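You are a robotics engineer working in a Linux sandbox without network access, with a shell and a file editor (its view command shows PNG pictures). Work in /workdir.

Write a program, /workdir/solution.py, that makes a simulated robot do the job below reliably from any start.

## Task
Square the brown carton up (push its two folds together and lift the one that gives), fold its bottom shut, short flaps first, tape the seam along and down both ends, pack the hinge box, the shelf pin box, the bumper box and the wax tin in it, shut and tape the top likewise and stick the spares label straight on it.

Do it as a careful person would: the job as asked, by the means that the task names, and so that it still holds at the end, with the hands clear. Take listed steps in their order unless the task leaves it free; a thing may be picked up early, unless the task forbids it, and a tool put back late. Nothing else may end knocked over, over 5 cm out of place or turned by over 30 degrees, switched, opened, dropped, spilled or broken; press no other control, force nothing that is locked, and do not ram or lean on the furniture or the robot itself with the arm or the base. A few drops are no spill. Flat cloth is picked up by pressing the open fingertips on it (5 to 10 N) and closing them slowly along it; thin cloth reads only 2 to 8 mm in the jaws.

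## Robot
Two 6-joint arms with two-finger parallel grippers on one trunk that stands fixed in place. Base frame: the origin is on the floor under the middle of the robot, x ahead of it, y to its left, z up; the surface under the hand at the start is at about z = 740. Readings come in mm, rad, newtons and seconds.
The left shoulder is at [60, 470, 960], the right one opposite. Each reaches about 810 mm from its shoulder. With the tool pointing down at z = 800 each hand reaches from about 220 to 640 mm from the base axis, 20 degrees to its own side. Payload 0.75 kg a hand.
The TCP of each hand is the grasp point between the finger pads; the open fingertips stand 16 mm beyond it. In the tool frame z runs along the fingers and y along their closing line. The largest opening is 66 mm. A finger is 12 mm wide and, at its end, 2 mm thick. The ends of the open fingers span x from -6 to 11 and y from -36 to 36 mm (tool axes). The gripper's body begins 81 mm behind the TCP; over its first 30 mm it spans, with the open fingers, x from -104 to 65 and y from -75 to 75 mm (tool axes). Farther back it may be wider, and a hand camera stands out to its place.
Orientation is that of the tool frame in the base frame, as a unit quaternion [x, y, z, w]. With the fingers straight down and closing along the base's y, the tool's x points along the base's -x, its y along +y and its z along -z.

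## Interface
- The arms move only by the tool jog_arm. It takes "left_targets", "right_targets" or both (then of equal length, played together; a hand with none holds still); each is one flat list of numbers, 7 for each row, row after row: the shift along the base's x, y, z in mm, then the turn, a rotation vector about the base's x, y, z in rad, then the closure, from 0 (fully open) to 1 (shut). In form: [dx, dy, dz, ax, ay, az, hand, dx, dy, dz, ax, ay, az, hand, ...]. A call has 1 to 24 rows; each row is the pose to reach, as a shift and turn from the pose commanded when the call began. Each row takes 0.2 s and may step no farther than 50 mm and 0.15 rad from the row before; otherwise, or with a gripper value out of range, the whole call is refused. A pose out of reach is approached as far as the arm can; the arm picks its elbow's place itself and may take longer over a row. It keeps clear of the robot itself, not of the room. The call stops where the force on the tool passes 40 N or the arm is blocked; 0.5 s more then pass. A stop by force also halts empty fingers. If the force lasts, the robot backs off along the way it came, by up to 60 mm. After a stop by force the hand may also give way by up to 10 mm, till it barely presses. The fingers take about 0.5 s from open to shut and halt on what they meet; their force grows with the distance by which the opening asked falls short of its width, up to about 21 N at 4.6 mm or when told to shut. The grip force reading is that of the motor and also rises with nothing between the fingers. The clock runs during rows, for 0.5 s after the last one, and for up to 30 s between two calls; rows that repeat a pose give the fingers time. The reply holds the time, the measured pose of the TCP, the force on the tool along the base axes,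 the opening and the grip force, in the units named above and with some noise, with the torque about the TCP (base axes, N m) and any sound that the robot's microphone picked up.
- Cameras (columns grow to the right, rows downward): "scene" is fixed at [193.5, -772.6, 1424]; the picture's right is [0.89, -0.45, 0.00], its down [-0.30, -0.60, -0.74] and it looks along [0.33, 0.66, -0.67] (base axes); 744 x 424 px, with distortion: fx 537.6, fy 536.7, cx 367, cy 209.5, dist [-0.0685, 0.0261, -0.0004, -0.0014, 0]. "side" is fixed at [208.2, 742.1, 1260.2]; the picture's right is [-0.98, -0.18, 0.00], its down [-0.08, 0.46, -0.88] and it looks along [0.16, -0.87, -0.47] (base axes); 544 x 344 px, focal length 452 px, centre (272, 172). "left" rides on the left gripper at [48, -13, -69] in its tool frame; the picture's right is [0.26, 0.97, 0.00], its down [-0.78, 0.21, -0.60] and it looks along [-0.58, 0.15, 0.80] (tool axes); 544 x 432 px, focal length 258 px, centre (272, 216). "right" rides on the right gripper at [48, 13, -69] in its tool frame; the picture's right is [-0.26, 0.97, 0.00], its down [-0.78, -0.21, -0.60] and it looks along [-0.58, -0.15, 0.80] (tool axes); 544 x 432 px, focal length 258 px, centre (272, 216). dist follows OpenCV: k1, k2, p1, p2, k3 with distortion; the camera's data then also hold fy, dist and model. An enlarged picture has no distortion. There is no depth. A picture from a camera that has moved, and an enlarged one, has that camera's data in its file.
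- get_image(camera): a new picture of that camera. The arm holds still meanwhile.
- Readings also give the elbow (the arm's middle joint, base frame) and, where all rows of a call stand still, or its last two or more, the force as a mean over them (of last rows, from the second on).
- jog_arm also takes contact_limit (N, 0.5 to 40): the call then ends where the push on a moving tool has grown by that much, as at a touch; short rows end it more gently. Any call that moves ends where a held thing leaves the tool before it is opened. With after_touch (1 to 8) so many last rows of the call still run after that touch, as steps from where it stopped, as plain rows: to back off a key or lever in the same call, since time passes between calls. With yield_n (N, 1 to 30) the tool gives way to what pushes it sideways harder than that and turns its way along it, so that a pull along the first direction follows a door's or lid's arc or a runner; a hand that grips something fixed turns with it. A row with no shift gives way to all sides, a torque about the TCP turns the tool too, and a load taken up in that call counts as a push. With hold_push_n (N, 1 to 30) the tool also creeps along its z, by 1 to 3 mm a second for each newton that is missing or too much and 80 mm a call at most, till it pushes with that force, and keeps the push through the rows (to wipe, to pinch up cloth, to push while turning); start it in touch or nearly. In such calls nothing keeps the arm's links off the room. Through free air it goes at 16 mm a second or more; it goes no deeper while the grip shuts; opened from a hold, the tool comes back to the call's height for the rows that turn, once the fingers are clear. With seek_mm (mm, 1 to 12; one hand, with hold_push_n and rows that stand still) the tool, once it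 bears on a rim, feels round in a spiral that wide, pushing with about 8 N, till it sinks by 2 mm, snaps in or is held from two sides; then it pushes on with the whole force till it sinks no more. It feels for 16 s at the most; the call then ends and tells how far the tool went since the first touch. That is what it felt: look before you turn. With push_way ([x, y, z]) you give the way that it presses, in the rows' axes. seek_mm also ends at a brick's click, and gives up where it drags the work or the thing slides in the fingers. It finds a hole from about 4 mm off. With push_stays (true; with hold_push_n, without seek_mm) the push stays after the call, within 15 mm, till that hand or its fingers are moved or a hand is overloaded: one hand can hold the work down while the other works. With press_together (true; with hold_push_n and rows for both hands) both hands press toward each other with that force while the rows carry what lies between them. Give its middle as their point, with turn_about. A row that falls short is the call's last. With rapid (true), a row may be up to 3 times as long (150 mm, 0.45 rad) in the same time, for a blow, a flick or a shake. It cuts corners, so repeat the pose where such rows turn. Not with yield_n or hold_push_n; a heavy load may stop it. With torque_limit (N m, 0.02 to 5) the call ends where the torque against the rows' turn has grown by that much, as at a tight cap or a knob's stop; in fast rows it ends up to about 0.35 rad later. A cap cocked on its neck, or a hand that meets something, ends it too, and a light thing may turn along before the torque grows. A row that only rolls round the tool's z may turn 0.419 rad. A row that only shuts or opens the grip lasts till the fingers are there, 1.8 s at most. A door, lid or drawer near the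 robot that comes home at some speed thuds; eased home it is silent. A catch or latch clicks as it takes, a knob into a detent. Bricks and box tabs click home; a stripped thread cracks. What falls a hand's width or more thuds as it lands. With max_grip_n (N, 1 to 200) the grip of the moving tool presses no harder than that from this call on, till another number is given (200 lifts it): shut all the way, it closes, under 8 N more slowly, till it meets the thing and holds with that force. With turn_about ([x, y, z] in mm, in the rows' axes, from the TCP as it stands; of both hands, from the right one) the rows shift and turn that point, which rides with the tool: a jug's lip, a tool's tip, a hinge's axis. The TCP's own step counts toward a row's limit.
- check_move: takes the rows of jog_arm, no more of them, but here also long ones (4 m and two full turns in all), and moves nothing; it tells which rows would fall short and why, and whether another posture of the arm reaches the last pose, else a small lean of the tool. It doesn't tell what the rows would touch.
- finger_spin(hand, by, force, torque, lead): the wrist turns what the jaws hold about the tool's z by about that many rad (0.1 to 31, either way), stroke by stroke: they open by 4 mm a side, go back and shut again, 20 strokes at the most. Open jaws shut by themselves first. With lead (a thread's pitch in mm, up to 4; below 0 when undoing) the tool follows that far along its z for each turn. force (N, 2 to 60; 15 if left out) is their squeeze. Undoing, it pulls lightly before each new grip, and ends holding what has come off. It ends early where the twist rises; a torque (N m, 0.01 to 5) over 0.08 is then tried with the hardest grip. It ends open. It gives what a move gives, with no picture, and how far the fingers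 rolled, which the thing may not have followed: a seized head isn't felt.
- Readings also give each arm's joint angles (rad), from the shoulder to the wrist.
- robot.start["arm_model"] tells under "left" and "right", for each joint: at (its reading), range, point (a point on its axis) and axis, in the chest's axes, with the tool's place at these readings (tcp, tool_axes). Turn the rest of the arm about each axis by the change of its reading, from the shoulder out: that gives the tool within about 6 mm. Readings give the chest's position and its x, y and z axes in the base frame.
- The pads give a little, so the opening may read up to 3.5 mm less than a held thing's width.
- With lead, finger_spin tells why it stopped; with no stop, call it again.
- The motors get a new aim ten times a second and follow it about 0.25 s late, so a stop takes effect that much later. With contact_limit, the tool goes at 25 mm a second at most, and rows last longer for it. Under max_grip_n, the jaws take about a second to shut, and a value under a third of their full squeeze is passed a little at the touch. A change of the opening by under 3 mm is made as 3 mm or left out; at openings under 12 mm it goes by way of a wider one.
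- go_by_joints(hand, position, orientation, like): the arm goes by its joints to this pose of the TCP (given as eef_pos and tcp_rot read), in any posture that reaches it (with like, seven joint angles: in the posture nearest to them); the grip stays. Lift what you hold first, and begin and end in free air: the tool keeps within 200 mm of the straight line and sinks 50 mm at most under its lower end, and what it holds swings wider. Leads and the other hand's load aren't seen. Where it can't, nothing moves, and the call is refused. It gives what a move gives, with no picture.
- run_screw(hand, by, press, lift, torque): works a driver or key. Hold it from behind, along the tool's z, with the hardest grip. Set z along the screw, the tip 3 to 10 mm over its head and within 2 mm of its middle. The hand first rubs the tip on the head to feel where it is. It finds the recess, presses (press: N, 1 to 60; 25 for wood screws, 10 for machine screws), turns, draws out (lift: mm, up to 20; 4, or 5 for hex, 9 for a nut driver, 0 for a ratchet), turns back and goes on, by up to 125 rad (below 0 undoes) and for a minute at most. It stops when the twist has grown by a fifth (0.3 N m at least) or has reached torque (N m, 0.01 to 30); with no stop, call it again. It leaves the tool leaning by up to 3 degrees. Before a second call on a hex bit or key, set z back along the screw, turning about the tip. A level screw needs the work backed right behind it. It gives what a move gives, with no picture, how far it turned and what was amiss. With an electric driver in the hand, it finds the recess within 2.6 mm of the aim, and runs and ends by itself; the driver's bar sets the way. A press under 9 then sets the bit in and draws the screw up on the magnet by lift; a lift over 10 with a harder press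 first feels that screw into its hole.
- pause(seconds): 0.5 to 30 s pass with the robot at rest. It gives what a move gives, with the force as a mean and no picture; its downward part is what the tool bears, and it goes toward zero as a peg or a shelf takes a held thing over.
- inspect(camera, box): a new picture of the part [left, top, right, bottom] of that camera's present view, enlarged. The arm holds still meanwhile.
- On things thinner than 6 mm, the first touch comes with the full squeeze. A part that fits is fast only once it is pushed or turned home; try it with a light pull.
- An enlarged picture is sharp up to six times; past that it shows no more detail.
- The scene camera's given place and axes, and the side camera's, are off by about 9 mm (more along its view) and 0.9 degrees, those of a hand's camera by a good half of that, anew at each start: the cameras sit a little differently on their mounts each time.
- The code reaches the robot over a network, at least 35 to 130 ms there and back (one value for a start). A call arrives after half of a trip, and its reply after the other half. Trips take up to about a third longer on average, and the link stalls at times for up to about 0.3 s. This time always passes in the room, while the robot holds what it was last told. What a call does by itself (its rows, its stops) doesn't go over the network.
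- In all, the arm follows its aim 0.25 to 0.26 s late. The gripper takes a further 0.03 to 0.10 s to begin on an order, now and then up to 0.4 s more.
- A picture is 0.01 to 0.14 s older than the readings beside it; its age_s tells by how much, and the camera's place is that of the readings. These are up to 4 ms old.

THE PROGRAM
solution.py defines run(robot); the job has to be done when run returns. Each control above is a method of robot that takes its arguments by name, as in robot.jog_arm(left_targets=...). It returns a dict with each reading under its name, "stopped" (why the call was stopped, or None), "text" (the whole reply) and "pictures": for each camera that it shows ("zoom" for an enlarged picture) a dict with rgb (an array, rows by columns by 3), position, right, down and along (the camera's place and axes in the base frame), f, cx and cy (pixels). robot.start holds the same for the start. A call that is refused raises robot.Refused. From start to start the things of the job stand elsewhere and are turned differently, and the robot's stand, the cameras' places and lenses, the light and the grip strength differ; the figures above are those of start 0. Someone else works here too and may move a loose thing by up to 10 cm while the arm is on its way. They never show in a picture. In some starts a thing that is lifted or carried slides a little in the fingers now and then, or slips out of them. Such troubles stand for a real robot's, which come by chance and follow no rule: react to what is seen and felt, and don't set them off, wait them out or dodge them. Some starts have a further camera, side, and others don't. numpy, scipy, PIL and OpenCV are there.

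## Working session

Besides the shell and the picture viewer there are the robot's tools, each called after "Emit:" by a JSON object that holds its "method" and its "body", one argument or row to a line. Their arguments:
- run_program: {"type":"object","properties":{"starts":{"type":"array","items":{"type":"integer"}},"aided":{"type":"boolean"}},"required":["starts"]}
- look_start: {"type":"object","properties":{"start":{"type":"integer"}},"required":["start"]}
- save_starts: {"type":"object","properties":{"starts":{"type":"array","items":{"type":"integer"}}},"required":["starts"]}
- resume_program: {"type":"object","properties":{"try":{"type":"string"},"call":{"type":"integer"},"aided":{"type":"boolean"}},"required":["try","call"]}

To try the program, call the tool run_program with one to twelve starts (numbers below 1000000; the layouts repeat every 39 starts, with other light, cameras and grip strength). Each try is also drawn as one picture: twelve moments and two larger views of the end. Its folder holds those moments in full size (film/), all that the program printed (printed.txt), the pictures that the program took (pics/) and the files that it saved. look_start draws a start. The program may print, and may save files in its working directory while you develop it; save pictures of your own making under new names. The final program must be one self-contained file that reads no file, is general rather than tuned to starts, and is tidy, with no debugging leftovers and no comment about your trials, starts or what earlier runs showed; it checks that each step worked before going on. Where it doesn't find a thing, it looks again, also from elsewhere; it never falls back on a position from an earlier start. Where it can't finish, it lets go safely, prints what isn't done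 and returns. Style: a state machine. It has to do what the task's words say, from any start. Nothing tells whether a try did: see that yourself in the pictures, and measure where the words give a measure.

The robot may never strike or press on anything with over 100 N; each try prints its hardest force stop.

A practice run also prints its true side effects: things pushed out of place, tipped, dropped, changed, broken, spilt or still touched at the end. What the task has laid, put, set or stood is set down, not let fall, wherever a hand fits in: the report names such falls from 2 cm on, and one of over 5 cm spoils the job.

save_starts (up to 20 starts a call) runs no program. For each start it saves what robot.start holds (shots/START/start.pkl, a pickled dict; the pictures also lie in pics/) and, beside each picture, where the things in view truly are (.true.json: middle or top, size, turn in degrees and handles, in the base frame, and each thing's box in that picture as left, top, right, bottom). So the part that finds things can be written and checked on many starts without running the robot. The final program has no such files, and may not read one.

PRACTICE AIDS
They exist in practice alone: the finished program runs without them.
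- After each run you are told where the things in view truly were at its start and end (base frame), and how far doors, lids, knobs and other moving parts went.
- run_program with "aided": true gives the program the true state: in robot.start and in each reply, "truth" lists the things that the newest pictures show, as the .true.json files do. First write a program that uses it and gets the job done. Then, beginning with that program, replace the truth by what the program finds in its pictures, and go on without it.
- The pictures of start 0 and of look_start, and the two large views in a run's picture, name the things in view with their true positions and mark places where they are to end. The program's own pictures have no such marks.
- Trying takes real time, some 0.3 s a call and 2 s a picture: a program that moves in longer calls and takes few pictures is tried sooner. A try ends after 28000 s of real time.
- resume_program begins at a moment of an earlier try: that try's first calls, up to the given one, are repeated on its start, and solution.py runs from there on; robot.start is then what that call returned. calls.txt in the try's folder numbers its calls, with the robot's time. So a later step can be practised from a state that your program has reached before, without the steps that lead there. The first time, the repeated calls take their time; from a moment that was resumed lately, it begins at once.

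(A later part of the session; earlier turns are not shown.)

```bash
cd /workdir && ls && wc -l src/*.py dev.py e.py e1.py
```

```text
ana.py
ba.py
cal
dev.py
dry.py
e.py
e1.py
fit.py
gen.py
idn.py
lay.py
lay2.py
lg.py
lib0.py
lr.sh
mk.sh
mont.py
pics
plot.py
runs
sfm.py
shots
solution.py
src
start0
t.py
v
  322 src/a_core.py
   59 dev.py
   30 e.py
   46 e1.py
  457 total
```

```bash
cd /workdir && cat src/a_core.py
```

```text
import cv2
import numpy as np
from scipy.spatial.transform import Rotation

LEFT, RIGHT = "left", "right"
HANDS = (LEFT, RIGHT)
SIDE = {LEFT: 1, RIGHT: -1}
TABLE = 740.0


class Failure(Exception):
    """A step did not work and cannot be mended."""


# ------------------------------------------------------------------ geometry

def vec(*values):
    return np.array(values, float)


EX, EY, EZ = np.eye(3)
ZERO = np.zeros(3)
DOWN = np.diag([-1.0, 1.0, -1.0])


def unit(v):
    return np.asarray(v, float) / np.linalg.norm(v)


def turn(rotvec):
    return cv2.Rodrigues(np.asarray(rotvec, float))[0]


def turn_of(matrix):
    return Rotation.from_matrix(matrix).as_rotvec()


def rx(degrees):
    return turn(EX * np.radians(degrees))


def ry(degrees):
    return turn(EY * np.radians(degrees))


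def rz(degrees):
    return turn(EZ * np.radians(degrees))


def frame(z, y):
    """Axes with this z and a y as near as can be to the given one."""
    z = unit(z)
    y = unit(y - z * np.dot(y, z))
    return np.column_stack([np.cross(y, z), y, z])


def heading(v):
    return np.degrees(np.arctan2(v[1], v[0]))


def wrap(angle, period=2 * np.pi):
    return (angle + period / 2) % period - period / 2


def blend(a, b, k):
    """The pose at the share k of the way from pose a to pose b."""
    return a[0] + k * (b[0] - a[0]), turn(k * turn_of(b[1] @ a[1].T)) @ a[1]


def apart(a, b):
    """Distance and angle between two poses."""
    return np.linalg.norm(a[0] - b[0]), np.arccos(np.clip((np.trace(a[1].T @ b[1]) - 1) / 2, -1, 1))


# ---------------------------------------------------------------------- arms

class Arm:
    """Kinematics, calibration and servo model of one arm.

    Joint vectors are motor readings. The robot's rows refer to the nominal
    chain; `pose` and `solve` refer to the calibrated one."""

    UPPER, FORE, HAND = np.hypot(60, 300), 300.0, 199.7
    LIMITS = np.array([[-3.05, -1.81, 0.55, -3.05, -1.83, -3.05], [3.05, 1.22, 3.0, 3.05, 2.19, 3.05]])
    STIFFNESS = vec(65, 400, 400, 70, 120, 50)
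    SAG = vec(0, 0.0023, 0.0023, 0.013, 0.009, 0.006)
    STICTION = vec(0.004, 0.009, 0.007, 0.004, 0.002, 0.004)
    TOOL = np.array([[0.0, 0, 1], [0, 1, 0], [-1, 0, 0]])

    def __init__(self, hand):
        self.hand = hand
        self.sense = -SIDE[hand]
        self.shoulder = vec(60, 470 * SIDE[hand], 960)
        self.errors = np.zeros(18)  # joint offsets, base shift and tilt, camera shift and tilt
        self.q = self.command = self.goal = None
        self.slip = np.zeros(6)
        self.grip = 0.0
        self.load = ZERO

    @property
    def aim(self):
        return self.pose(self.goal)

    def chain(self, q):
        """Nominal TCP, tool axes, and each joint's point and axis."""
        s = self.sense
        points, axes, at, R = [], [], self.shoulder, np.eye(3)
        links = ((s * EZ, q[0], ZERO), (EY, q[1], vec(60, 0, 300)), (EY, q[2] - np.pi / 2, self.FORE * EX),
                 (s * EX, q[3], ZERO), (EY, q[4], ZERO), (s * EX, q[5], self.HAND * EX))
        for axis, angle, link in links:
            points.append(at)
            axes.append(R @ axis)
            R = R @ turn(axis * angle)
            at = at + R @ link
        return at, R @ self.TOOL, np.array(points), np.array(axes)

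    def pose(self, q=None, errors=None):
        e = self.errors if errors is None else errors
        p, R = self.chain((self.q if q is None else q) + e[:6])[:2]
        tilt = turn(e[9:12])
        return self.shoulder + e[6:9] + tilt @ (p - self.shoulder), tilt @ R

    def solutions(self, p, R):
        """The two wrist postures for a pose; none if it is out of reach."""
        tilt = turn(self.errors[9:12])
        R = tilt.T @ R
        w = tilt.T @ (p - self.shoulder - self.errors[6:9]) - R[:, 2] * self.HAND
        cos_elbow = (w @ w - self.UPPER ** 2 - self.FORE ** 2) / (2 * self.UPPER * self.FORE)
        if abs(cos_elbow) > 1:
            return []
        elbow, bend, waist = np.arccos(cos_elbow), np.arctan2(60, 300), np.arctan2(w[1], w[0])
        lift = (np.arctan2(np.hypot(w[0], w[1]), w[2]) - bend
                - np.arctan2(self.FORE * np.sin(elbow), self.UPPER + self.FORE * np.cos(elbow)))
        M = (turn(EZ * waist) @ turn(EY * (lift + elbow + bend - np.pi / 2))).T @ R @ self.TOOL.T
        s = self.sense
        return [wrap(vec(s * waist, lift, elbow + bend, s * np.arctan2(k * M[1, 0], -k * M[2, 0]),
                         k * np.arccos(np.clip(M[0, 0], -1, 1)), s * np.arctan2(k * M[0, 1], k * M[0, 2]))
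                     - self.errors[:6]) for k in (1, -1)]

    def track(self, poses, q):
        """Joint angles along poses, going on from q without a jump; None if out of reach."""
        out = []
        for p, R in poses:
            options = [q + wrap(s - q) for s in self.solutions(p, R)]
            if not options:
                return None
            q = min(options, key=lambda s: np.abs(s - q).sum())
            out.append(q)
        return np.array(out)

    def margin(self, Q):
        """How far a joint track stays from the joint limits and from the straight wrist."""
        if Q is None:
            return -9.0
        Q = np.atleast_2d(Q)
        return min((Q - self.LIMITS[0]).min(), (self.LIMITS[1] - Q).min(), np.abs(Q[:, 4]).min() - 0.1)

    def plan(self, poses):
        """The best margin along poses, and the joint track that has it."""
        tracks = [self.track(poses, q) for q in self.solutions(*poses[0])] or [None]
        best = max(tracks, key=self.margin)
        return self.margin(best), best

    def jacobian(self, q):
        p, _, points, axes = self.chain(q)
        return np.cross(axes, p - points).T / 1000

    def lead(self, q, force=ZERO):
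        """How far the command must run ahead of q against gravity and friction, and to exert a force."""
        p, R, points, axes = self.chain(q)
        elbow, wrist = points[2], points[3]
        masses = ((0.8, (self.shoulder + elbow) / 2, 2), (0.9, (elbow + wrist) / 2, 3), (0.3, wrist, 3),
                  (0.75, p + R @ vec(-15, 0, -110), 6))
        weight = sum(9.81e-3 * m * np.cross(axes, c - points)[:, 2] * (np.arange(6) < n) for m, c, n in masses)
        push = np.cross(axes, p - points) @ (force + self.load) / 1000
        return self.SAG * weight + self.STICTION * self.slip + push / self.STIFFNESS


class Rig:
    """The robot in the calibrated frame."""

    def __init__(self, robot):
        self.robot = robot
        self.arms = {h: Arm(h) for h in HANDS}
        self.reply = None
        self.read(robot.start)
        for arm in self.arms.values():
            self.rebase(arm)

    def read(self, reply):
        if "left_joint angles" not in reply:
            return reply
        self.reply = reply
        for h, arm in self.arms.items():
            arm.q = np.delete(np.array(reply[h + "_joint angles"], float), 2)
        return reply

    @staticmethod
    def rebase(arm):
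        """The hand is free: what it was told follows from where it is."""
        arm.command = arm.q + arm.lead(arm.q)
        arm.goal = arm.q

    def pose(self, hand):
        return self.arms[hand].pose()

    def force(self, hand):
        return np.array(self.reply[hand + "_wrist_force"], float)

    def opening(self, hand):
        return self.reply[hand + "_opening"]

    def play(self, commands, **options):
        """Send joint commands, equally many for each hand; returns why the robot stopped, if it did."""
        poses = {h: [self.arms[h].chain(q)[:2] for q in [self.arms[h].command, *Q]] for h, Q in commands.items()}
        limit = 2.9 if options.get("rapid") else 0.97
        rows = {h: [] for h in commands}
        for i in range(len(next(iter(commands.values())))):
            gaps = [apart(P[i], P[i + 1]) for P in poses.values()]
            n = max(1, int(np.ceil(max(max(d / 50, a / 0.15) for d, a in gaps) / limit)))
            for h, P in poses.items():
                rows[h] += [blend(P[i], P[i + 1], k / n) for k in range(1, n + 1)]
        origin = {h: P[0] for h, P in poses.items()}
        for first in range(0, len(next(iter(rows.values()))), 24):
            targets = {}
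            for h, P in rows.items():
                p0, R0 = origin[h]
                part = P[first:first + 24]
                targets[h + "_targets"] = [float(x) for p, R in part
                                           for x in (*(p - p0), *turn_of(R @ R0.T), self.arms[h].grip)]
                origin[h] = part[-1]
            stopped = self.read(self.robot.jog_arm(**targets, **options))["stopped"]
            if stopped:
                for h in commands:
                    self.arms[h].command = self.arms[h].goal = self.arms[h].q
                return stopped
        for h, Q in commands.items():
            self.arms[h].command = Q[-1]
        return None

    def follow(self, tracks, forces=None, free=True, rest=1, **options):
        """Run joint tracks. forces: what each hand is to exert, one vector or one for each point of its track."""
        commands = {}
        for h, Q in tracks.items():
            arm = self.arms[h]
            F = np.broadcast_to((forces or {}).get(h, ZERO), (len(Q), 3))
            last, out = arm.goal if forces and h in forces else arm.q, []
            for q, f in zip(Q, F):
                arm.slip, last = np.clip(arm.slip + (q - last) / 0.002, -1, 1), q
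                out.append(q + arm.lead(q, f))
            commands[h] = out + out[-1:] * rest
        stopped = self.play(commands, **options)
        for h, Q in tracks.items():
            if not stopped:
                if free and not forces:
                    self.rebase(self.arms[h])
                self.arms[h].goal = Q[-1]
        return stopped

    def move(self, ways, step=35.0, forces=None, **options):
        """Move in straight lines through waypoints (pose lists of equal length), the hands in step.

        forces: for each hand one vector, or one for the start and one for each waypoint."""
        ways = {h: [self.arms[h].aim, *way] for h, way in ways.items()}
        shares = []
        for i in range(len(next(iter(ways.values()))) - 1):
            gaps = [apart(way[i], way[i + 1]) for way in ways.values()]
            n = max(1, int(np.ceil(max(max(d / step, a / min(0.13, step / 150)) for d, a in gaps))))
            shares += [(i, k / n) for k in range(1, n + 1)]
        tracks, pushes = {}, {}
        for h, way in ways.items():
            arm = self.arms[h]
            tracks[h] = arm.track([blend(way[i], way[i + 1], k) for i, k in shares], arm.q)
            if tracks[h] is None or (tracks[h] < arm.LIMITS[0] - 0.02).any() or (tracks[h] > arm.LIMITS[1] + 0.02).any():
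                raise Failure(f"the {h} arm cannot reach {np.round(way[-1][0])}")
            if forces and h in forces:
                F = np.broadcast_to(forces[h], (len(way), 3))
                pushes[h] = np.array([F[i] + k * (F[i + 1] - F[i]) for i, k in shares])
        return self.follow(tracks, pushes, **options)

    def place(self, goals, within=2.0, tries=2, **options):
        """Bring free hands to poses and correct what is left."""
        for _ in range(tries + 1):
            stopped = self.move({h: [goal] for h, goal in goals.items()}, **options)
            gaps = {h: apart(self.pose(h), goal) for h, goal in goals.items()}
            goals = {h: goal for h, goal in goals.items() if gaps[h][0] > within or gaps[h][1] > within / 100}
            if stopped or not goals:
                return stopped
        return None

    def sweep(self, goals):
        """Go by the joints, which is for free air only; a straight wrist is passed in one quick row."""
        for _ in range(3):
            for h, goal in goals.items():
                arm = self.arms[h]
                if arm.q[4] * goal[4] < 0:
                    near = arm.q + (goal - arm.q) * arm.q[4] / (arm.q[4] - goal[4])
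                    near[4] = 0.21 * np.sign(arm.q[4])
                    self.interpolate({h: near})
                    self.follow({h: [arm.q - 0.42 * np.sign(arm.q[4]) * np.eye(6)[4]]}, rapid=True)
            if self.interpolate(goals):
                raise Failure("an arm was stopped on its way")
            goals = {h: q for h, q in goals.items() if np.abs(self.arms[h].q - q).max() > 0.25}
            if not goals:
                return
        raise Failure("an arm did not get to its posture")

    def interpolate(self, goals):
        n = 1
        while True:
            tracks = {h: np.linspace(self.arms[h].q, q, n + 1) for h, q in goals.items()}
            poses = [[self.arms[h].chain(q)[:2] for q in Q] for h, Q in tracks.items()]
            worst = max(max(d / 42, a / 0.135) for P in poses for d, a in map(apart, P, P[1:]))
            worst = max(worst, max(np.abs(Q[1] - Q[0]).max() for Q in tracks.values()) / 0.2)
            if worst <= 1:
                return self.follow({h: Q[1:] for h, Q in tracks.items()})
            n = max(n + 1, int(n * worst))

    def grip(self, closures, **options):
        for h, closure in closures.items():
            self.arms[h].grip = closure
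        return self.play({h: [self.arms[h].command] * 2 for h in closures}, **options)
```

```bash
cd /workdir && cat dev.py e1.py mk.sh dry.py lr.sh
```

```text
import pickle,time
np.set_printoptions(precision=1,suppress=True,linewidth=220)
L,Rt=LEFT,RIGHT
DRY=False; LOG=[]
def V(*a): return vec(*a)
class Dev(Rig):
    def __init__(s,robot,grips=(0,0),start=0):
        s.truth={}
        super().__init__(robot)
        if start is not None:
            for h,e in pickle.load(open('/workdir/cal/%d.pkl'%start,'rb')).items(): s.arms[h].errors=e
        for h,g in zip(HANDS,grips): s.arms[h].grip=g; s.rebase(s.arms[h])
    def read(s,r):
        if 'truth' in r:
            s.fresh={t['name'] for t in r['truth']}; s.truth.update({t['name']:t for t in r['truth']})
        if r.get('stopped'): print('STOP',r['stopped'][:110])
        for l in r.get('text','').split('\n'):
            if l.startswith('heard'): print('   ',l)
        if 'left_joint angles' in r and not DRY: LOG.append({**{k:v for k,v in r.items() if k!='pictures'},'truth':list(s.truth.values()),'cmd':{h:(a.command,a.slip,a.load) for h,a in getattr(s,'arms',{}).items()},'sent':getattr(s,'sent',None)}); pickle.dump(LOG,open('log.pkl','wb'))
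        return super().read(r)
    def play(s,commands,**o):
        s.sent={h:Q[-1] for h,Q in commands.items()}; r=super().play(commands,**o); s.sent=None; return r
    def pic(s,c): return s.read(s.robot.get_image(camera=c))['pictures'][c]
    def zoom(s,c,box): return s.read(s.robot.inspect(camera=c,box=[int(b) for b in box]))['pictures']['zoom']
    def part(s,n): return s.truth.get('brown carton '+n)
    def state(s,which=''):
        o=[]
        for n,t in sorted(s.truth.items()):
            if n not in s.fresh: continue
            if n=='brown carton': o.append('C%s y%.0f t%.0f'%([int(x) for x in t['centre']],t['yaw'],t['tilt']))
            elif n.startswith('brown carton') and 'now' in t and (n.endswith('left wall') or abs(t['now'])>1.5 and 'flap' in n or n.endswith('right wall') and 'brown carton left wall' not in s.fresh): o.append(''.join(w[0] if w!='bottom' else 'B' for w in n.split()[2:])+f"={t['now']:.0f}")
        return ' '.join(o)
    def pr(s,tag='',hs=HANDS,extra=''):
        print(tag,*['%s%s F%s'%(h[0],(s.pose(h)[0]).round().astype(int).tolist(),s.force(h).round().astype(int).tolist()) for h in hs],s.state(),extra)
    def walls(s):
        l,r=V(*s.part('left wall')['centre']),V(*s.part('right wall')['centre'])
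        if l[1]<r[1]: l,r=r,l
        return (l+r)/2,rz(heading(l-r)-90)
def lean(back,beta):
    z=-(np.cos(np.radians(beta))*EZ+np.sin(np.radians(beta))*back); return frame(z,np.cross(z,back))
def gunR(th,yaw=0): return rz(yaw)@rx(-th)@np.column_stack([-EZ,-EY,-EX])
ROLLER=V(141.5,-50.5,0)
def gunstate(b):
    t=b.truth.get('red tape gun')
    if t is None or 'red tape gun' not in b.fresh: return 'gun?'
    p,R=b.pose(Rt); d=R.T@(V(*t['centre'])-p)
    return 'gun%s y%.0f t%.0f in tool %s piv %.1f'%(t['centre'],t['yaw'],t['tilt'],d.round(),np.degrees(np.arctan2(d[2],-d[0])))
FL=rz(180)@DOWN
def gunhold(b):
    "gun frame in the tool frame, from the truth"
    t=b.truth['red tape gun']; p,R=b.pose(Rt); F=FL.T
    d=R.T@(V(*t['centre'])-p); g=np.degrees(np.arctan2(d[2],d[0]))
    best=min(np.arange(-60,120,.25),key=lambda a:abs(np.degrees(np.arccos((R@F@ry(a))[2,2]))-t['tilt'])+.2*abs(a-g))
    return d,F@ry(best),best
def gunpose(hold,roller,Rg):
    d,M=hold[:2]; R=Rg@M.T
    return roller-R@(d+M@ROLLER),R
def roller(b,hold):
    p,R=b.pose(Rt); return p+R@(hold[0]+hold[1]@ROLLER)
def run(robot):
    b=Dev(robot,(0,0))
    c=V(353,-111,876); S=V(365,-120,876)
    RR={L:lean(rz(-6)@EY,55),Rt:lean(rz(5)@-EY,50)}
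    def contact(h,c,a,half,out):
        n=rz(a)@V(0,SIDE[h],0); R=RR[h]
        return c+n*(half+out+1)+V(0,0,28)-R@V(0,0,16),R
    first=True
    for half,a0,a1 in ((124,0,45),(89,-45,45),(124,-45,0)):
        if first:
            G={}
            for h in HANDS:
                m,Q=b.arms[h].plan([contact(h,c,a,half,0) for a in range(-45,46,10)]); print(h,round(m,2),Q[0],Q[-1]); b.arms[h].grip=1
                p,R=contact(h,c,a0,half,32); G[h]=b.arms[h].track([(p+V(0,0,70),R)],Q[4])[0]
            b.sweep(G); first=False
        else:
            b.move({h:[(b.pose(h)[0]+V(0,0,55),RR[h]),(contact(h,c,a0,half,32)[0]+V(0,0,55),RR[h])] for h in HANDS})
        b.place({h:contact(h,c,a0,half,30) for h in HANDS})
        F=lambda a,f:{h:[rz(x)@V(0,-SIDE[h]*k,0) for x,k in zip(a,f)] for h in HANDS}
        b.move({h:[contact(h,c,a0,half,0)]*4 for h in HANDS},step=6,forces=F([a0]*5,[0,0,2,4,6])); b.pr('in')
        A=np.linspace(a0,a1,int((a1-a0)/9)+1)
        b.move({h:[contact(h,c+(S-c)*(a-a0)/(a1-a0),a,half,0) for a in A[1:]] for h in HANDS},step=15,forces=F(A,[6]*len(A))); b.pr(A[-1])
        c=S
        b.move({h:[contact(h,c,a1,half,o) for o in (0,0,0,0,3,8,25)] for h in HANDS},step=6,forces=F([a1]*8,[6,4.5,3,1.5,0,0,0,0])); b.pr('out')
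    b.move({h:[(b.pose(h)[0]+V(0,0,90),b.pose(h)[1])] for h in HANDS})
    b.pic('scene'); c,Y=b.walls(); print(c,heading(Y[:,0]))
    # roll
    def grasp(h,c,phi,out):
        M=Y@ry(phi); back=V(0,SIDE[h],0); R=M@ry(-45)@lean(back,60)
        return c+M@(back*(124+out))-R@V(2,0,16),R
    G={}
    for h in HANDS:
        m,Q=b.arms[h].plan([grasp(h,c,a,0) for a in range(0,91,10)]); print(h,round(m,2),Q[0],Q[-1]); b.arms[h].grip=0
        p,R=grasp(h,c,0,30); G[h]=b.arms[h].track([(p+V(0,0,70),R)],Q[0])[0]
    b.sweep(G); b.place({h:grasp(h,c,0,15) for h in HANDS})
    F=lambda f,up=0:{h:[Y@V(0,-SIDE[h]*k,up) for k in f] for h in HANDS}
    b.move({h:[grasp(h,c,0,0)]*4 for h in HANDS},step=6,forces=F([0,0,3,6,9])); b.pr('in')
    E=V(440,-150,0)
    def centre(phi,lift):
        k=phi/90; t=np.radians(phi); p=c+(E-c)*k; p[2]=740+89*np.sin(t)+136*np.cos(t)+lift; return p
    for phis in ((0,10,20),(30,45),(60,75),(90,)):
        b.move({h:[grasp(h,centre(a,12),a,0) for a in phis] for h in HANDS},step=15,forces=F([9]*(len(phis)+1),.6)); b.pr(phis[-1])
    b.move({h:[grasp(h,centre(90,-2),90,0)] for h in HANDS},step=6,forces=F([9,9])); b.pr('down')
    b.move({h:[grasp(h,centre(90,-2),90,o) for o in (0,0,0,0,3,8,25)] for h in HANDS},step=6,forces=F([9,6.5,4,2,0,0,0,0])); b.pr('out')
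    b.move({h:[(b.pose(h)[0]+V(0,SIDE[h]*30,120),b.pose(h)[1])] for h in HANDS})
    b.pic('scene'); print(b.walls())
#!/bin/bash
cat src/*.py dev.py e.py > solution.py; date +%T
# dry.py RUN [index from end]: run solution.py with ideal kinematics from a logged state
import sys,glob,pickle
g={}; exec(open('solution.py').read(),g); g['DRY']=True
f=glob.glob('runs/%s*/**/log.pkl'%sys.argv[1],recursive=True)[0]
st=pickle.load(open(f,'rb'))[int(sys.argv[2]) if len(sys.argv)>2 else -1]
class Fake:
    start=st
    def pause(s,**k): return {}
D=g['Dev']
def follow(s,tracks,forces=None,free=True,rest=1,**o):
    for h,Q in tracks.items():
        a=s.arms[h]; m=a.margin(Q)
        if m<0.1: print('   margin',h,round(m,2),Q[-1])
        a.q=g['np'].array(Q[-1]); a.goal=a.command=a.q
D.follow=follow; D.play=lambda s,*a,**k:None; D.pic=D.zoom=lambda s,*a:None
if len(sys.argv)<4: D.pr=lambda *a,**k:None
g['run'](Fake()); print('dry ok')
#!/bin/bash
# montage of the pictures of the last run: lr.sh cols scale [glob]
d=$(ls -d runs/* | sort -V | tail -1)
python3 mont.py v/a.png ${1:-3} ${2:-1} $(ls $d/pics/${3:-*}.png | grep -v '/000_')
echo $d
```

```bash
cd /workdir && for r in 027 028 043 046 064 047 048 063 067; do echo "=== $r"; sed -n '/^def run/,$p' runs/${r}_start0/solution.py; done
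```

```text
=== 027
def run(robot):
    b=Bot(robot)
    c=b.th('brown carton'); Y=RZ(c['yaw']+90); O=V(*c['centre'][:2],740)
    W=lambda *p:O+Y@V(*p)
    R={L:Y@RX(-30)@RZ(90)@DOWN,Rt:Y@RX(30)@RZ(-90)@DOWN}
    T={L:W(0,130,2)-R[L]@V(7,0,16),Rt:W(0,-300,2)-R[Rt]@V(7,0,16)}
    both(b,{h:(T[h]+V(0,0,100),R[h]) for h in R},.2)
    both(b,{h:(T[h]+V(0,0,16),R[h]) for h in R},fix=1)
    P={}
    for h in R: touch(b,h,V(0,0,-1),40); P[h]=V(*T[h][:2],b.p(h)[2]+1)
    P[L]+=Y@V(0,-8,0)
    def step(dF,dR=V(0,0,0),dFl=None):
        d={}
        for h,s in ((L,-1),(Rt,1)):
            e=P[h]-b.p(h)
            if h==Rt: e=Y@(Y.T@e*V(1,0,1))+dR; P[h]=P[h]+dR
            dp,dw=comp(h,b.q(h),Y@(V(0,s*dF,0) if (h==Rt or dFl is None) else dFl))
            if h==L and dFl is not None: e[2]=0
            d[h]=(dp+0.8*e,dw+0.8*rotv(R[h]@b.R(h).T))
        r=nudge(b,d,2,2); brief(b)
    step(0,Y@V(0,14,0)); step(5); step(0,V(0,0,18),V(0,0,-10))
    F=5
    while wall(b)<4 and F<24: step(3,dFl=V(0,-2,0)); F+=3
    print('F',F)
    # arc
    p0=b.p(Rt); k0=V(7+.16*10,0,6); C0=p0+R[Rt]@k0
    th0=np.radians(7); B=C0+Y@V(0,172*np.cos(th0),-172*np.sin(th0))
    def pose(th):
        t=np.radians(th); s=np.interp(th,[25,80],[10,20]); tilt=np.interp(th,[25,85,135],[30,-20,-28])
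        Rr=Y@RX(tilt)@RZ(-90)@DOWN; Fd=np.interp(th,[7,20,35],[F,10,4])
        p=B+Y@V(0,-172*np.cos(t),172*np.sin(t))-Rr@V(7+.16*s,0,16-s)
        dp,dw=comp(Rt,ik(Rt,p,Rr,b.q(Rt)),Y@V(0,Fd,0))
        return p+dp,rotm(dw)@Rr
    prev=7; pl=(b.p(L),b.R(L))
    for th in (15,25,35,45,55,65,75,85,95,105,115,125,135,140):
        a,e=pose(prev),pose(th); d={Rt:(e[0]-a[0],rotv(e[1]@a[1].T))}
        if th==25: d[L]=comp(L,b.q(L),Y@V(0,8,4))
        if th==85: d[L]=(Y@V(0,50,30),V(0,0,0))
        if th==95: d[L]=(Y@V(0,60,90),V(0,0,0))
        r=nudge(b,d,2,0); brief(b,th); prev=th
    b.pic('scene')
    for i in range(4): nudge(b,{Rt:(Y@V(0,-40,25),V(0,0,0))},3,0); brief(b,'rel')
=== 028
def run(robot):
    b=Bot(robot,{L:.2,Rt:.2})
    c=b.th('brown carton'); Y=RZ(c['yaw']+90); F=17
    Rr=Y@RX(30)@RZ(-90)@DOWN
    p0=b.p(Rt); k0=V(7+.16*10,0,6); C0=p0+Rr@k0
    th0=np.radians(7); B=C0+Y@V(0,172*np.cos(th0),-172*np.sin(th0))
    def pose(th):
        t=np.radians(th); s=np.interp(th,[25,80],[10,16]); Fd=np.interp(th,[7,20,35,70,90],[F,13,8,6,10])
        p=B+Y@V(0,-172*np.cos(t),172*np.sin(t))-Rr@V(7+.16*s,0,16-s)
        dp,dw=comp(Rt,ik(Rt,p,Rr,b.q(Rt)),Y@V(0,Fd,0))
        return p+dp,rotm(dw)@Rr
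    prev=7
    for th in (15,25,35,45,55,65,75,85,95):
        a,e=pose(prev),pose(th); d={Rt:(e[0]-a[0],rotv(e[1]@a[1].T))}
        if th==35: d[L]=comp(L,b.q(L),Y@V(0,4,4))
        r=nudge(b,d,2,0); brief(b,th); prev=th
    for dy,dz in ((12,-8),(8,-8),(4,-10),(2,-10),(0,-10),(0,-10),(0,-8),(0,-8)):
        nudge(b,{Rt:(Y@V(0,dy,dz),V(0,0,0))},2,0); brief(b,'dn')
    b.pic('scene'); b.pic('side')
    for i in range(5): nudge(b,{Rt:(Y@V(0,-40,15),V(0,0,0))},3,0); brief(b,'rel')
=== 043
def run(robot):
    b=Dev(robot,(.2,.2)); A=b.arms[Rt]
    c,Y=b.walls(); c2=V(375,-100,876); Y2=rz(0)
    G=frame(rz(25)@EX,-EZ); g=V(-115,0,86.5)
    def hold(c,Y,phi,back=0): M=Y@ry(phi); return c+M@(g-back*EX),M@G
    way=[hold(c,Y,0,45),hold(c,Y,0),hold(c+V(-5,5,40),Y,10),hold((c+c2)/2*V(1,1,0)+V(0,0,930),Y,45),hold(c2+V(0,0,35),Y2,80),hold(c2+V(0,0,15),Y2,90),hold(c2,Y2,90),hold(c2,Y2,90,50)]
    m,Q=A.plan([blend(a,e,k/5) for a,e in zip(way,way[1:]) for k in range(6)]); print(m,Q[0],Q[-1])
    b.move({h:[(b.pose(h)[0]+V(0,SIDE[h]*40,150 if h==L else 30),b.pose(h)[1])] for h in HANDS})
    A.grip=.3
    up=(way[0][0]+V(-10,0,110),way[0][1])
    b.sweep({Rt:A.track([up],Q[0])[0],L:b.arms[L].solutions(V(330,300,1050),DOWN)[0]})
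    b.place({Rt:way[0]}); b.pr('pre'); b.place({Rt:way[1]}); b.pr('in')
    b.grip({Rt:1}); b.pr('grip',extra=b.opening(Rt)); A.load=V(0,0,1.2)
    for w in way[2:-1]: b.move({Rt:[w]},step=15); b.pr('',[Rt],extra=b.opening(Rt))
    A.load=ZERO; b.grip({Rt:.5}); b.move({Rt:[way[-1]]}); b.pr('out')
    b.pic('scene'); b.pic('side')
=== 046
def run(robot):
    b=Dev(robot,(.85,.85))
    c,Y=b.walls()
    def fold(h,a,r=50,off=0):
        s=SIDE[h]; t=np.radians(a); beta=np.interp(a,[0,90,140,175],[50,35,18,0 if h==Rt else 15])
        R=Y@rx(-s*beta)@rz(-s*90)@DOWN
        p=c+Y@V(0,s*(122-r*np.sin(t)+(3+off)*np.cos(t)),46+r*np.cos(t)+(3+off)*np.sin(t))
        return p-R@V(10,0,16),R
    def arc(a0,a1,step=15,hs=HANDS):
        n=int(np.ceil(abs(a1-a0)/step)); b.move({h:[fold(h,a) for a in np.linspace(a0,a1,n+1)[1:]] for h in hs},step=12,free=False); b.pr(a1)
    arc(40,150); b.read(robot.pause(seconds=15)); arc(150,50); b.read(robot.pause(seconds=5)); b.pr('later')
    for i in range(2): arc(50,150); arc(150,50)
    arc(50,160); arc(160,170); arc(170,185); arc(185,50)
=== 064
def run(robot):
    b=Dev(robot,(.2,.5))
    c,Y=b.walls()
    def fold(h,a,r=50,off=0):
        s=SIDE[h]; t=np.radians(a); beta=np.interp(a,[0,90,140],[50,35,22])
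        R=Y@rx(-s*beta)@rz(-s*90)@DOWN
        p=c+Y@V(0,s*(122-r*np.sin(t)+(3+off)*np.cos(t)),46+r*np.cos(t)+(3+off)*np.sin(t))
        return p-R@V(np.interp(a,[20,60],[-6,10]),0,16),R
    b.move({Rt:[(b.pose(Rt)[0]+V(0,-30,30),b.pose(Rt)[1])]})
    G={}
    for h in HANDS:
        m,Q=b.arms[h].plan([fold(h,a) for a in range(-20,150,10)]); b.arms[h].grip=.85
        p,R=fold(h,0,off=40); G[h]=b.arms[h].track([(p+V(0,0,80),R)],Q[0])[0]
    b.sweep(G); b.place({h:fold(h,0,off=12) for h in HANDS}); b.pr('at')
    def arc(a0,a1,step=15):
        n=int(np.ceil(abs(a1-a0)/step)); b.move({h:[fold(h,a) for a in np.linspace(a0,a1,n+1)[1:]] for h in HANDS},step=12,free=False); b.pr(a1,[])
    def wait(t): b.read(robot.pause(seconds=t)); b.pr('w%d'%t,[])
    arc(0,133); arc(133,45)
    for t in (10,20,30):
        arc(45,133); wait(t); arc(133,45)
    arc(45,133); wait(30); wait(30); arc(133,45); wait(30)
=== 047
def run(robot):
    b=Dev(robot,(.85,.85))
    c,Y=b.walls(); N={L:-1,Rt:1}
    def fold(h,a,off=0,dy=0):
        s=SIDE[h]; t=np.radians(a); r=np.interp(a,[0,60,90],[74,70,62]); g=np.radians(np.interp(a,[0,45,90],[28,20,8]))
        R=lean(Y@V(N[h]*np.sin(g),s*np.cos(g),0),55)
        p=c+Y@V(N[h]*(87-r*np.sin(t)+(2+off+5*np.cos(t))*np.cos(t)),dy,50.5+r*np.cos(t)+(2+off)*np.sin(t))
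        return p-R@V(np.interp(a,[20,60],[3,10]),0,16),R
    b.move({h:[(b.pose(h)[0]+V(0,SIDE[h]*30,70),b.pose(h)[1])] for h in HANDS})
    G={}
    for h in HANDS:
        m,Q=b.arms[h].plan([fold(h,a) for a in range(0,100,10)]); print(h,m,Q[0],Q[-1],fold(h,0)[1][:,0])
        p,R=fold(h,0,off=15,dy=SIDE[h]*20); G[h]=b.arms[h].track([(p+V(0,0,70),R)],Q[0])[0]
    b.sweep(G); b.place({h:fold(h,0,off=12) for h in HANDS}); b.pr('at')
    def arc(a0,a1,step=15):
        n=int(np.ceil(abs(a1-a0)/step)); b.move({h:[fold(h,a) for a in np.linspace(a0,a1,n+1)[1:]] for h in HANDS},step=12,free=False); b.pr(a1)
    for a in range(0,90,15): arc(a,a+15)
    b.pic('scene'); b.pic('side'); b.pic(L); b.pic(Rt)
=== 048
def run(robot):
    b=Dev(robot,(.85,.85))
    c,Y=b.walls()
    def tip(h,x,y,z,g=0):
        R=lean(Y@V(np.sin(np.radians(g)),SIDE[h]*np.cos(np.radians(g)),0),55)
        return c+Y@V(x,y,z)-R@V(10,0,16),R
    b.move({L:[tip(L,-25,40,54)],Rt:[tip(Rt,30,-30,49)]},step=12,free=False); b.pr('apart')
    b.arms[L].grip=0
    b.move({L:[tip(L,0,60,54)]},step=8,free=False); b.pr('open')
    b.move({L:[tip(L,0,70,50)]},step=8,free=False); b.pr('down')
    b.move({Rt:[tip(Rt,30,-80,130)]}); b.pr('off')
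    print(b.truth.get('red tape gun'))
    b.pic('scene'); b.pic('side')
=== 063
def run(robot):
    b=Dev(robot,(0,.85)); A=b.arms[Rt]
    c=V(357,-111,928.5); Y=rz(0)
    G=rz(10); H=V(474,-529,769)+G@V(-52,-17,0); T=G@FL
    A.grip=0
    b.move({Rt:[(b.pose(Rt)[0]+V(0,-60,30),b.pose(Rt)[1])]})
    b.sweep({Rt:A.solutions(H+V(0,0,180),T)[0]}); print(A.q)
    b.place({Rt:(H+V(0,0,60),T)}); b.place({Rt:(H+V(0,0,-3),T)})
    b.grip({Rt:1}); b.pr('grip',[Rt],b.opening(Rt)); A.load=V(0,0,3)
    b.pic(Rt); b.pic(L)
    b.move({Rt:[(H+G@V(20,0,120),T),(H+G@V(20,0,240),T)]},step=20)
    P=V(400,-480,1120)
    b.move({Rt:[(P,T)]}); print(gunhold(b)[0::2]); b.pic(Rt)
    b.move({Rt:[(P,rz(a)@FL) for a in (70,130,180)]}); Hd=gunhold(b); print(Hd[0::2])
    if DRY: Hd=(V(33,-18,58),FL.T@ry(60),60)
    b.place({Rt:gunpose(Hd,c+V(0,-150,40),gunR(-10))}); print(gunhold(b)[0::2],A.q)
    b.pic(Rt); b.pic(L); b.pic('scene')
=== 067
def run(robot):
    b=Dev(robot,(0,1)); A=b.arms[Rt]; A.load=V(0,0,3); b.rebase(A)
    c=V(357,-111,928.5); Y=rz(0)
    H=gunhold(b) if not DRY else (V(57,-18,40),FL.T@ry(49.5),49.5)
    def tip(h,x,y,z):
        R=lean(Y@V(0,SIDE[h],0),55); return c+Y@V(x,y,z)-R@V(10,0,16),R
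    def at(y,z,th=0): return gunpose(H,c+Y@V(0,y,z),Y@gunR(th))
    def pr(t): DRY or print(t,(Y.T@(roller(b,H)-c)).round(),b.force(Rt).round(),b.opening(Rt),gunhold(b)[0].round(),b.force(L).round(),b.pose(L)[0].round(),b.state()[:16])
    def rip(): return 'heard: rip' in b.reply.get('text','')
    b.move({L:[tip(L,0,50,0)]},step=10,forces={L:V(0,0,-4)}); b.move({L:[tip(L,0,50,0)]},forces={L:V(0,-3,-25)}); pr('anchor')
    th=-78
    b.move({Rt:[at(-190,20,-45),at(-170,-62,th)]},step=20); b.place({Rt:at(-145,-62,th)}); pr('pre')
    b.move({Rt:[at(-145,-54,th)]},step=4); pr('base')
    for F in (4,6,8,10,12):
        b.move({Rt:[at(-134,-58,th),at(-134,-46,th)]},step=4,forces={Rt:V(0,F,0)}); pr(F)
        if rip(): break
    for z in (-30,-10): b.move({Rt:[at(-134,z,th)]},step=6,forces={Rt:V(0,F,0)}); pr(z)
    b.move({Rt:[at(-150,-5,th),at(-140,28,-45),at(-112,28,-15)]},step=15); pr('over')
    for F in (1,2,3,4,5,6):
        b.move({Rt:[at(-116,9,-15),at(-106,9,-15)]},step=4,forces={Rt:V(0,0,-F)}); pr(F)
        if rip(): break
    b.move({Rt:[at(20,9,-15)]},step=8,forces={Rt:V(0,0,-6)}); pr('run')
    b.move({Rt:[at(20,40,-15),at(-20,140,-15)]},step=20); pr('up')
    b.move({Rt:[at(-200,100,-15)]}); b.move({L:[tip(L,0,100,70)]}); pr('off')
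    # put back
    G=rz(10); O=V(474,-529,769); NOSE=V(153.5,-50.5,-29)
    def home(pitch,lift=0):
        Rg=G@ry(pitch); R=Rg@H[1].T; return O+G@NOSE+V(0,0,lift)-R@(H[0]+H[1]@NOSE),R
    P=V(400,-480,1120)
    b.move({Rt:[(P,rz(a)@FL) for a in (180,130,70,10)]})
    g=lambda: DRY or print(b.truth['red tape gun']['centre'],b.truth['red tape gun']['yaw'],b.truth['red tape gun']['tilt'],b.force(Rt).round(),b.pose(Rt)[0].round())
    b.move({Rt:[home(H[2],60),home(H[2],0)]},step=20); g()
    T=G@FL; grip=O+G@V(-52,-17,-3); N=O+G@NOSE
    for k in (.75,.5,.25,0):
        b.move({Rt:[(N+G@ry(H[2]*k)@G.T@(grip-N),T)]},step=20,free=False); g()
    A.load=ZERO; b.grip({Rt:0}); g(); b.move({Rt:[(grip+V(0,0,150),T)]}); g()
    b.pic('scene')
```

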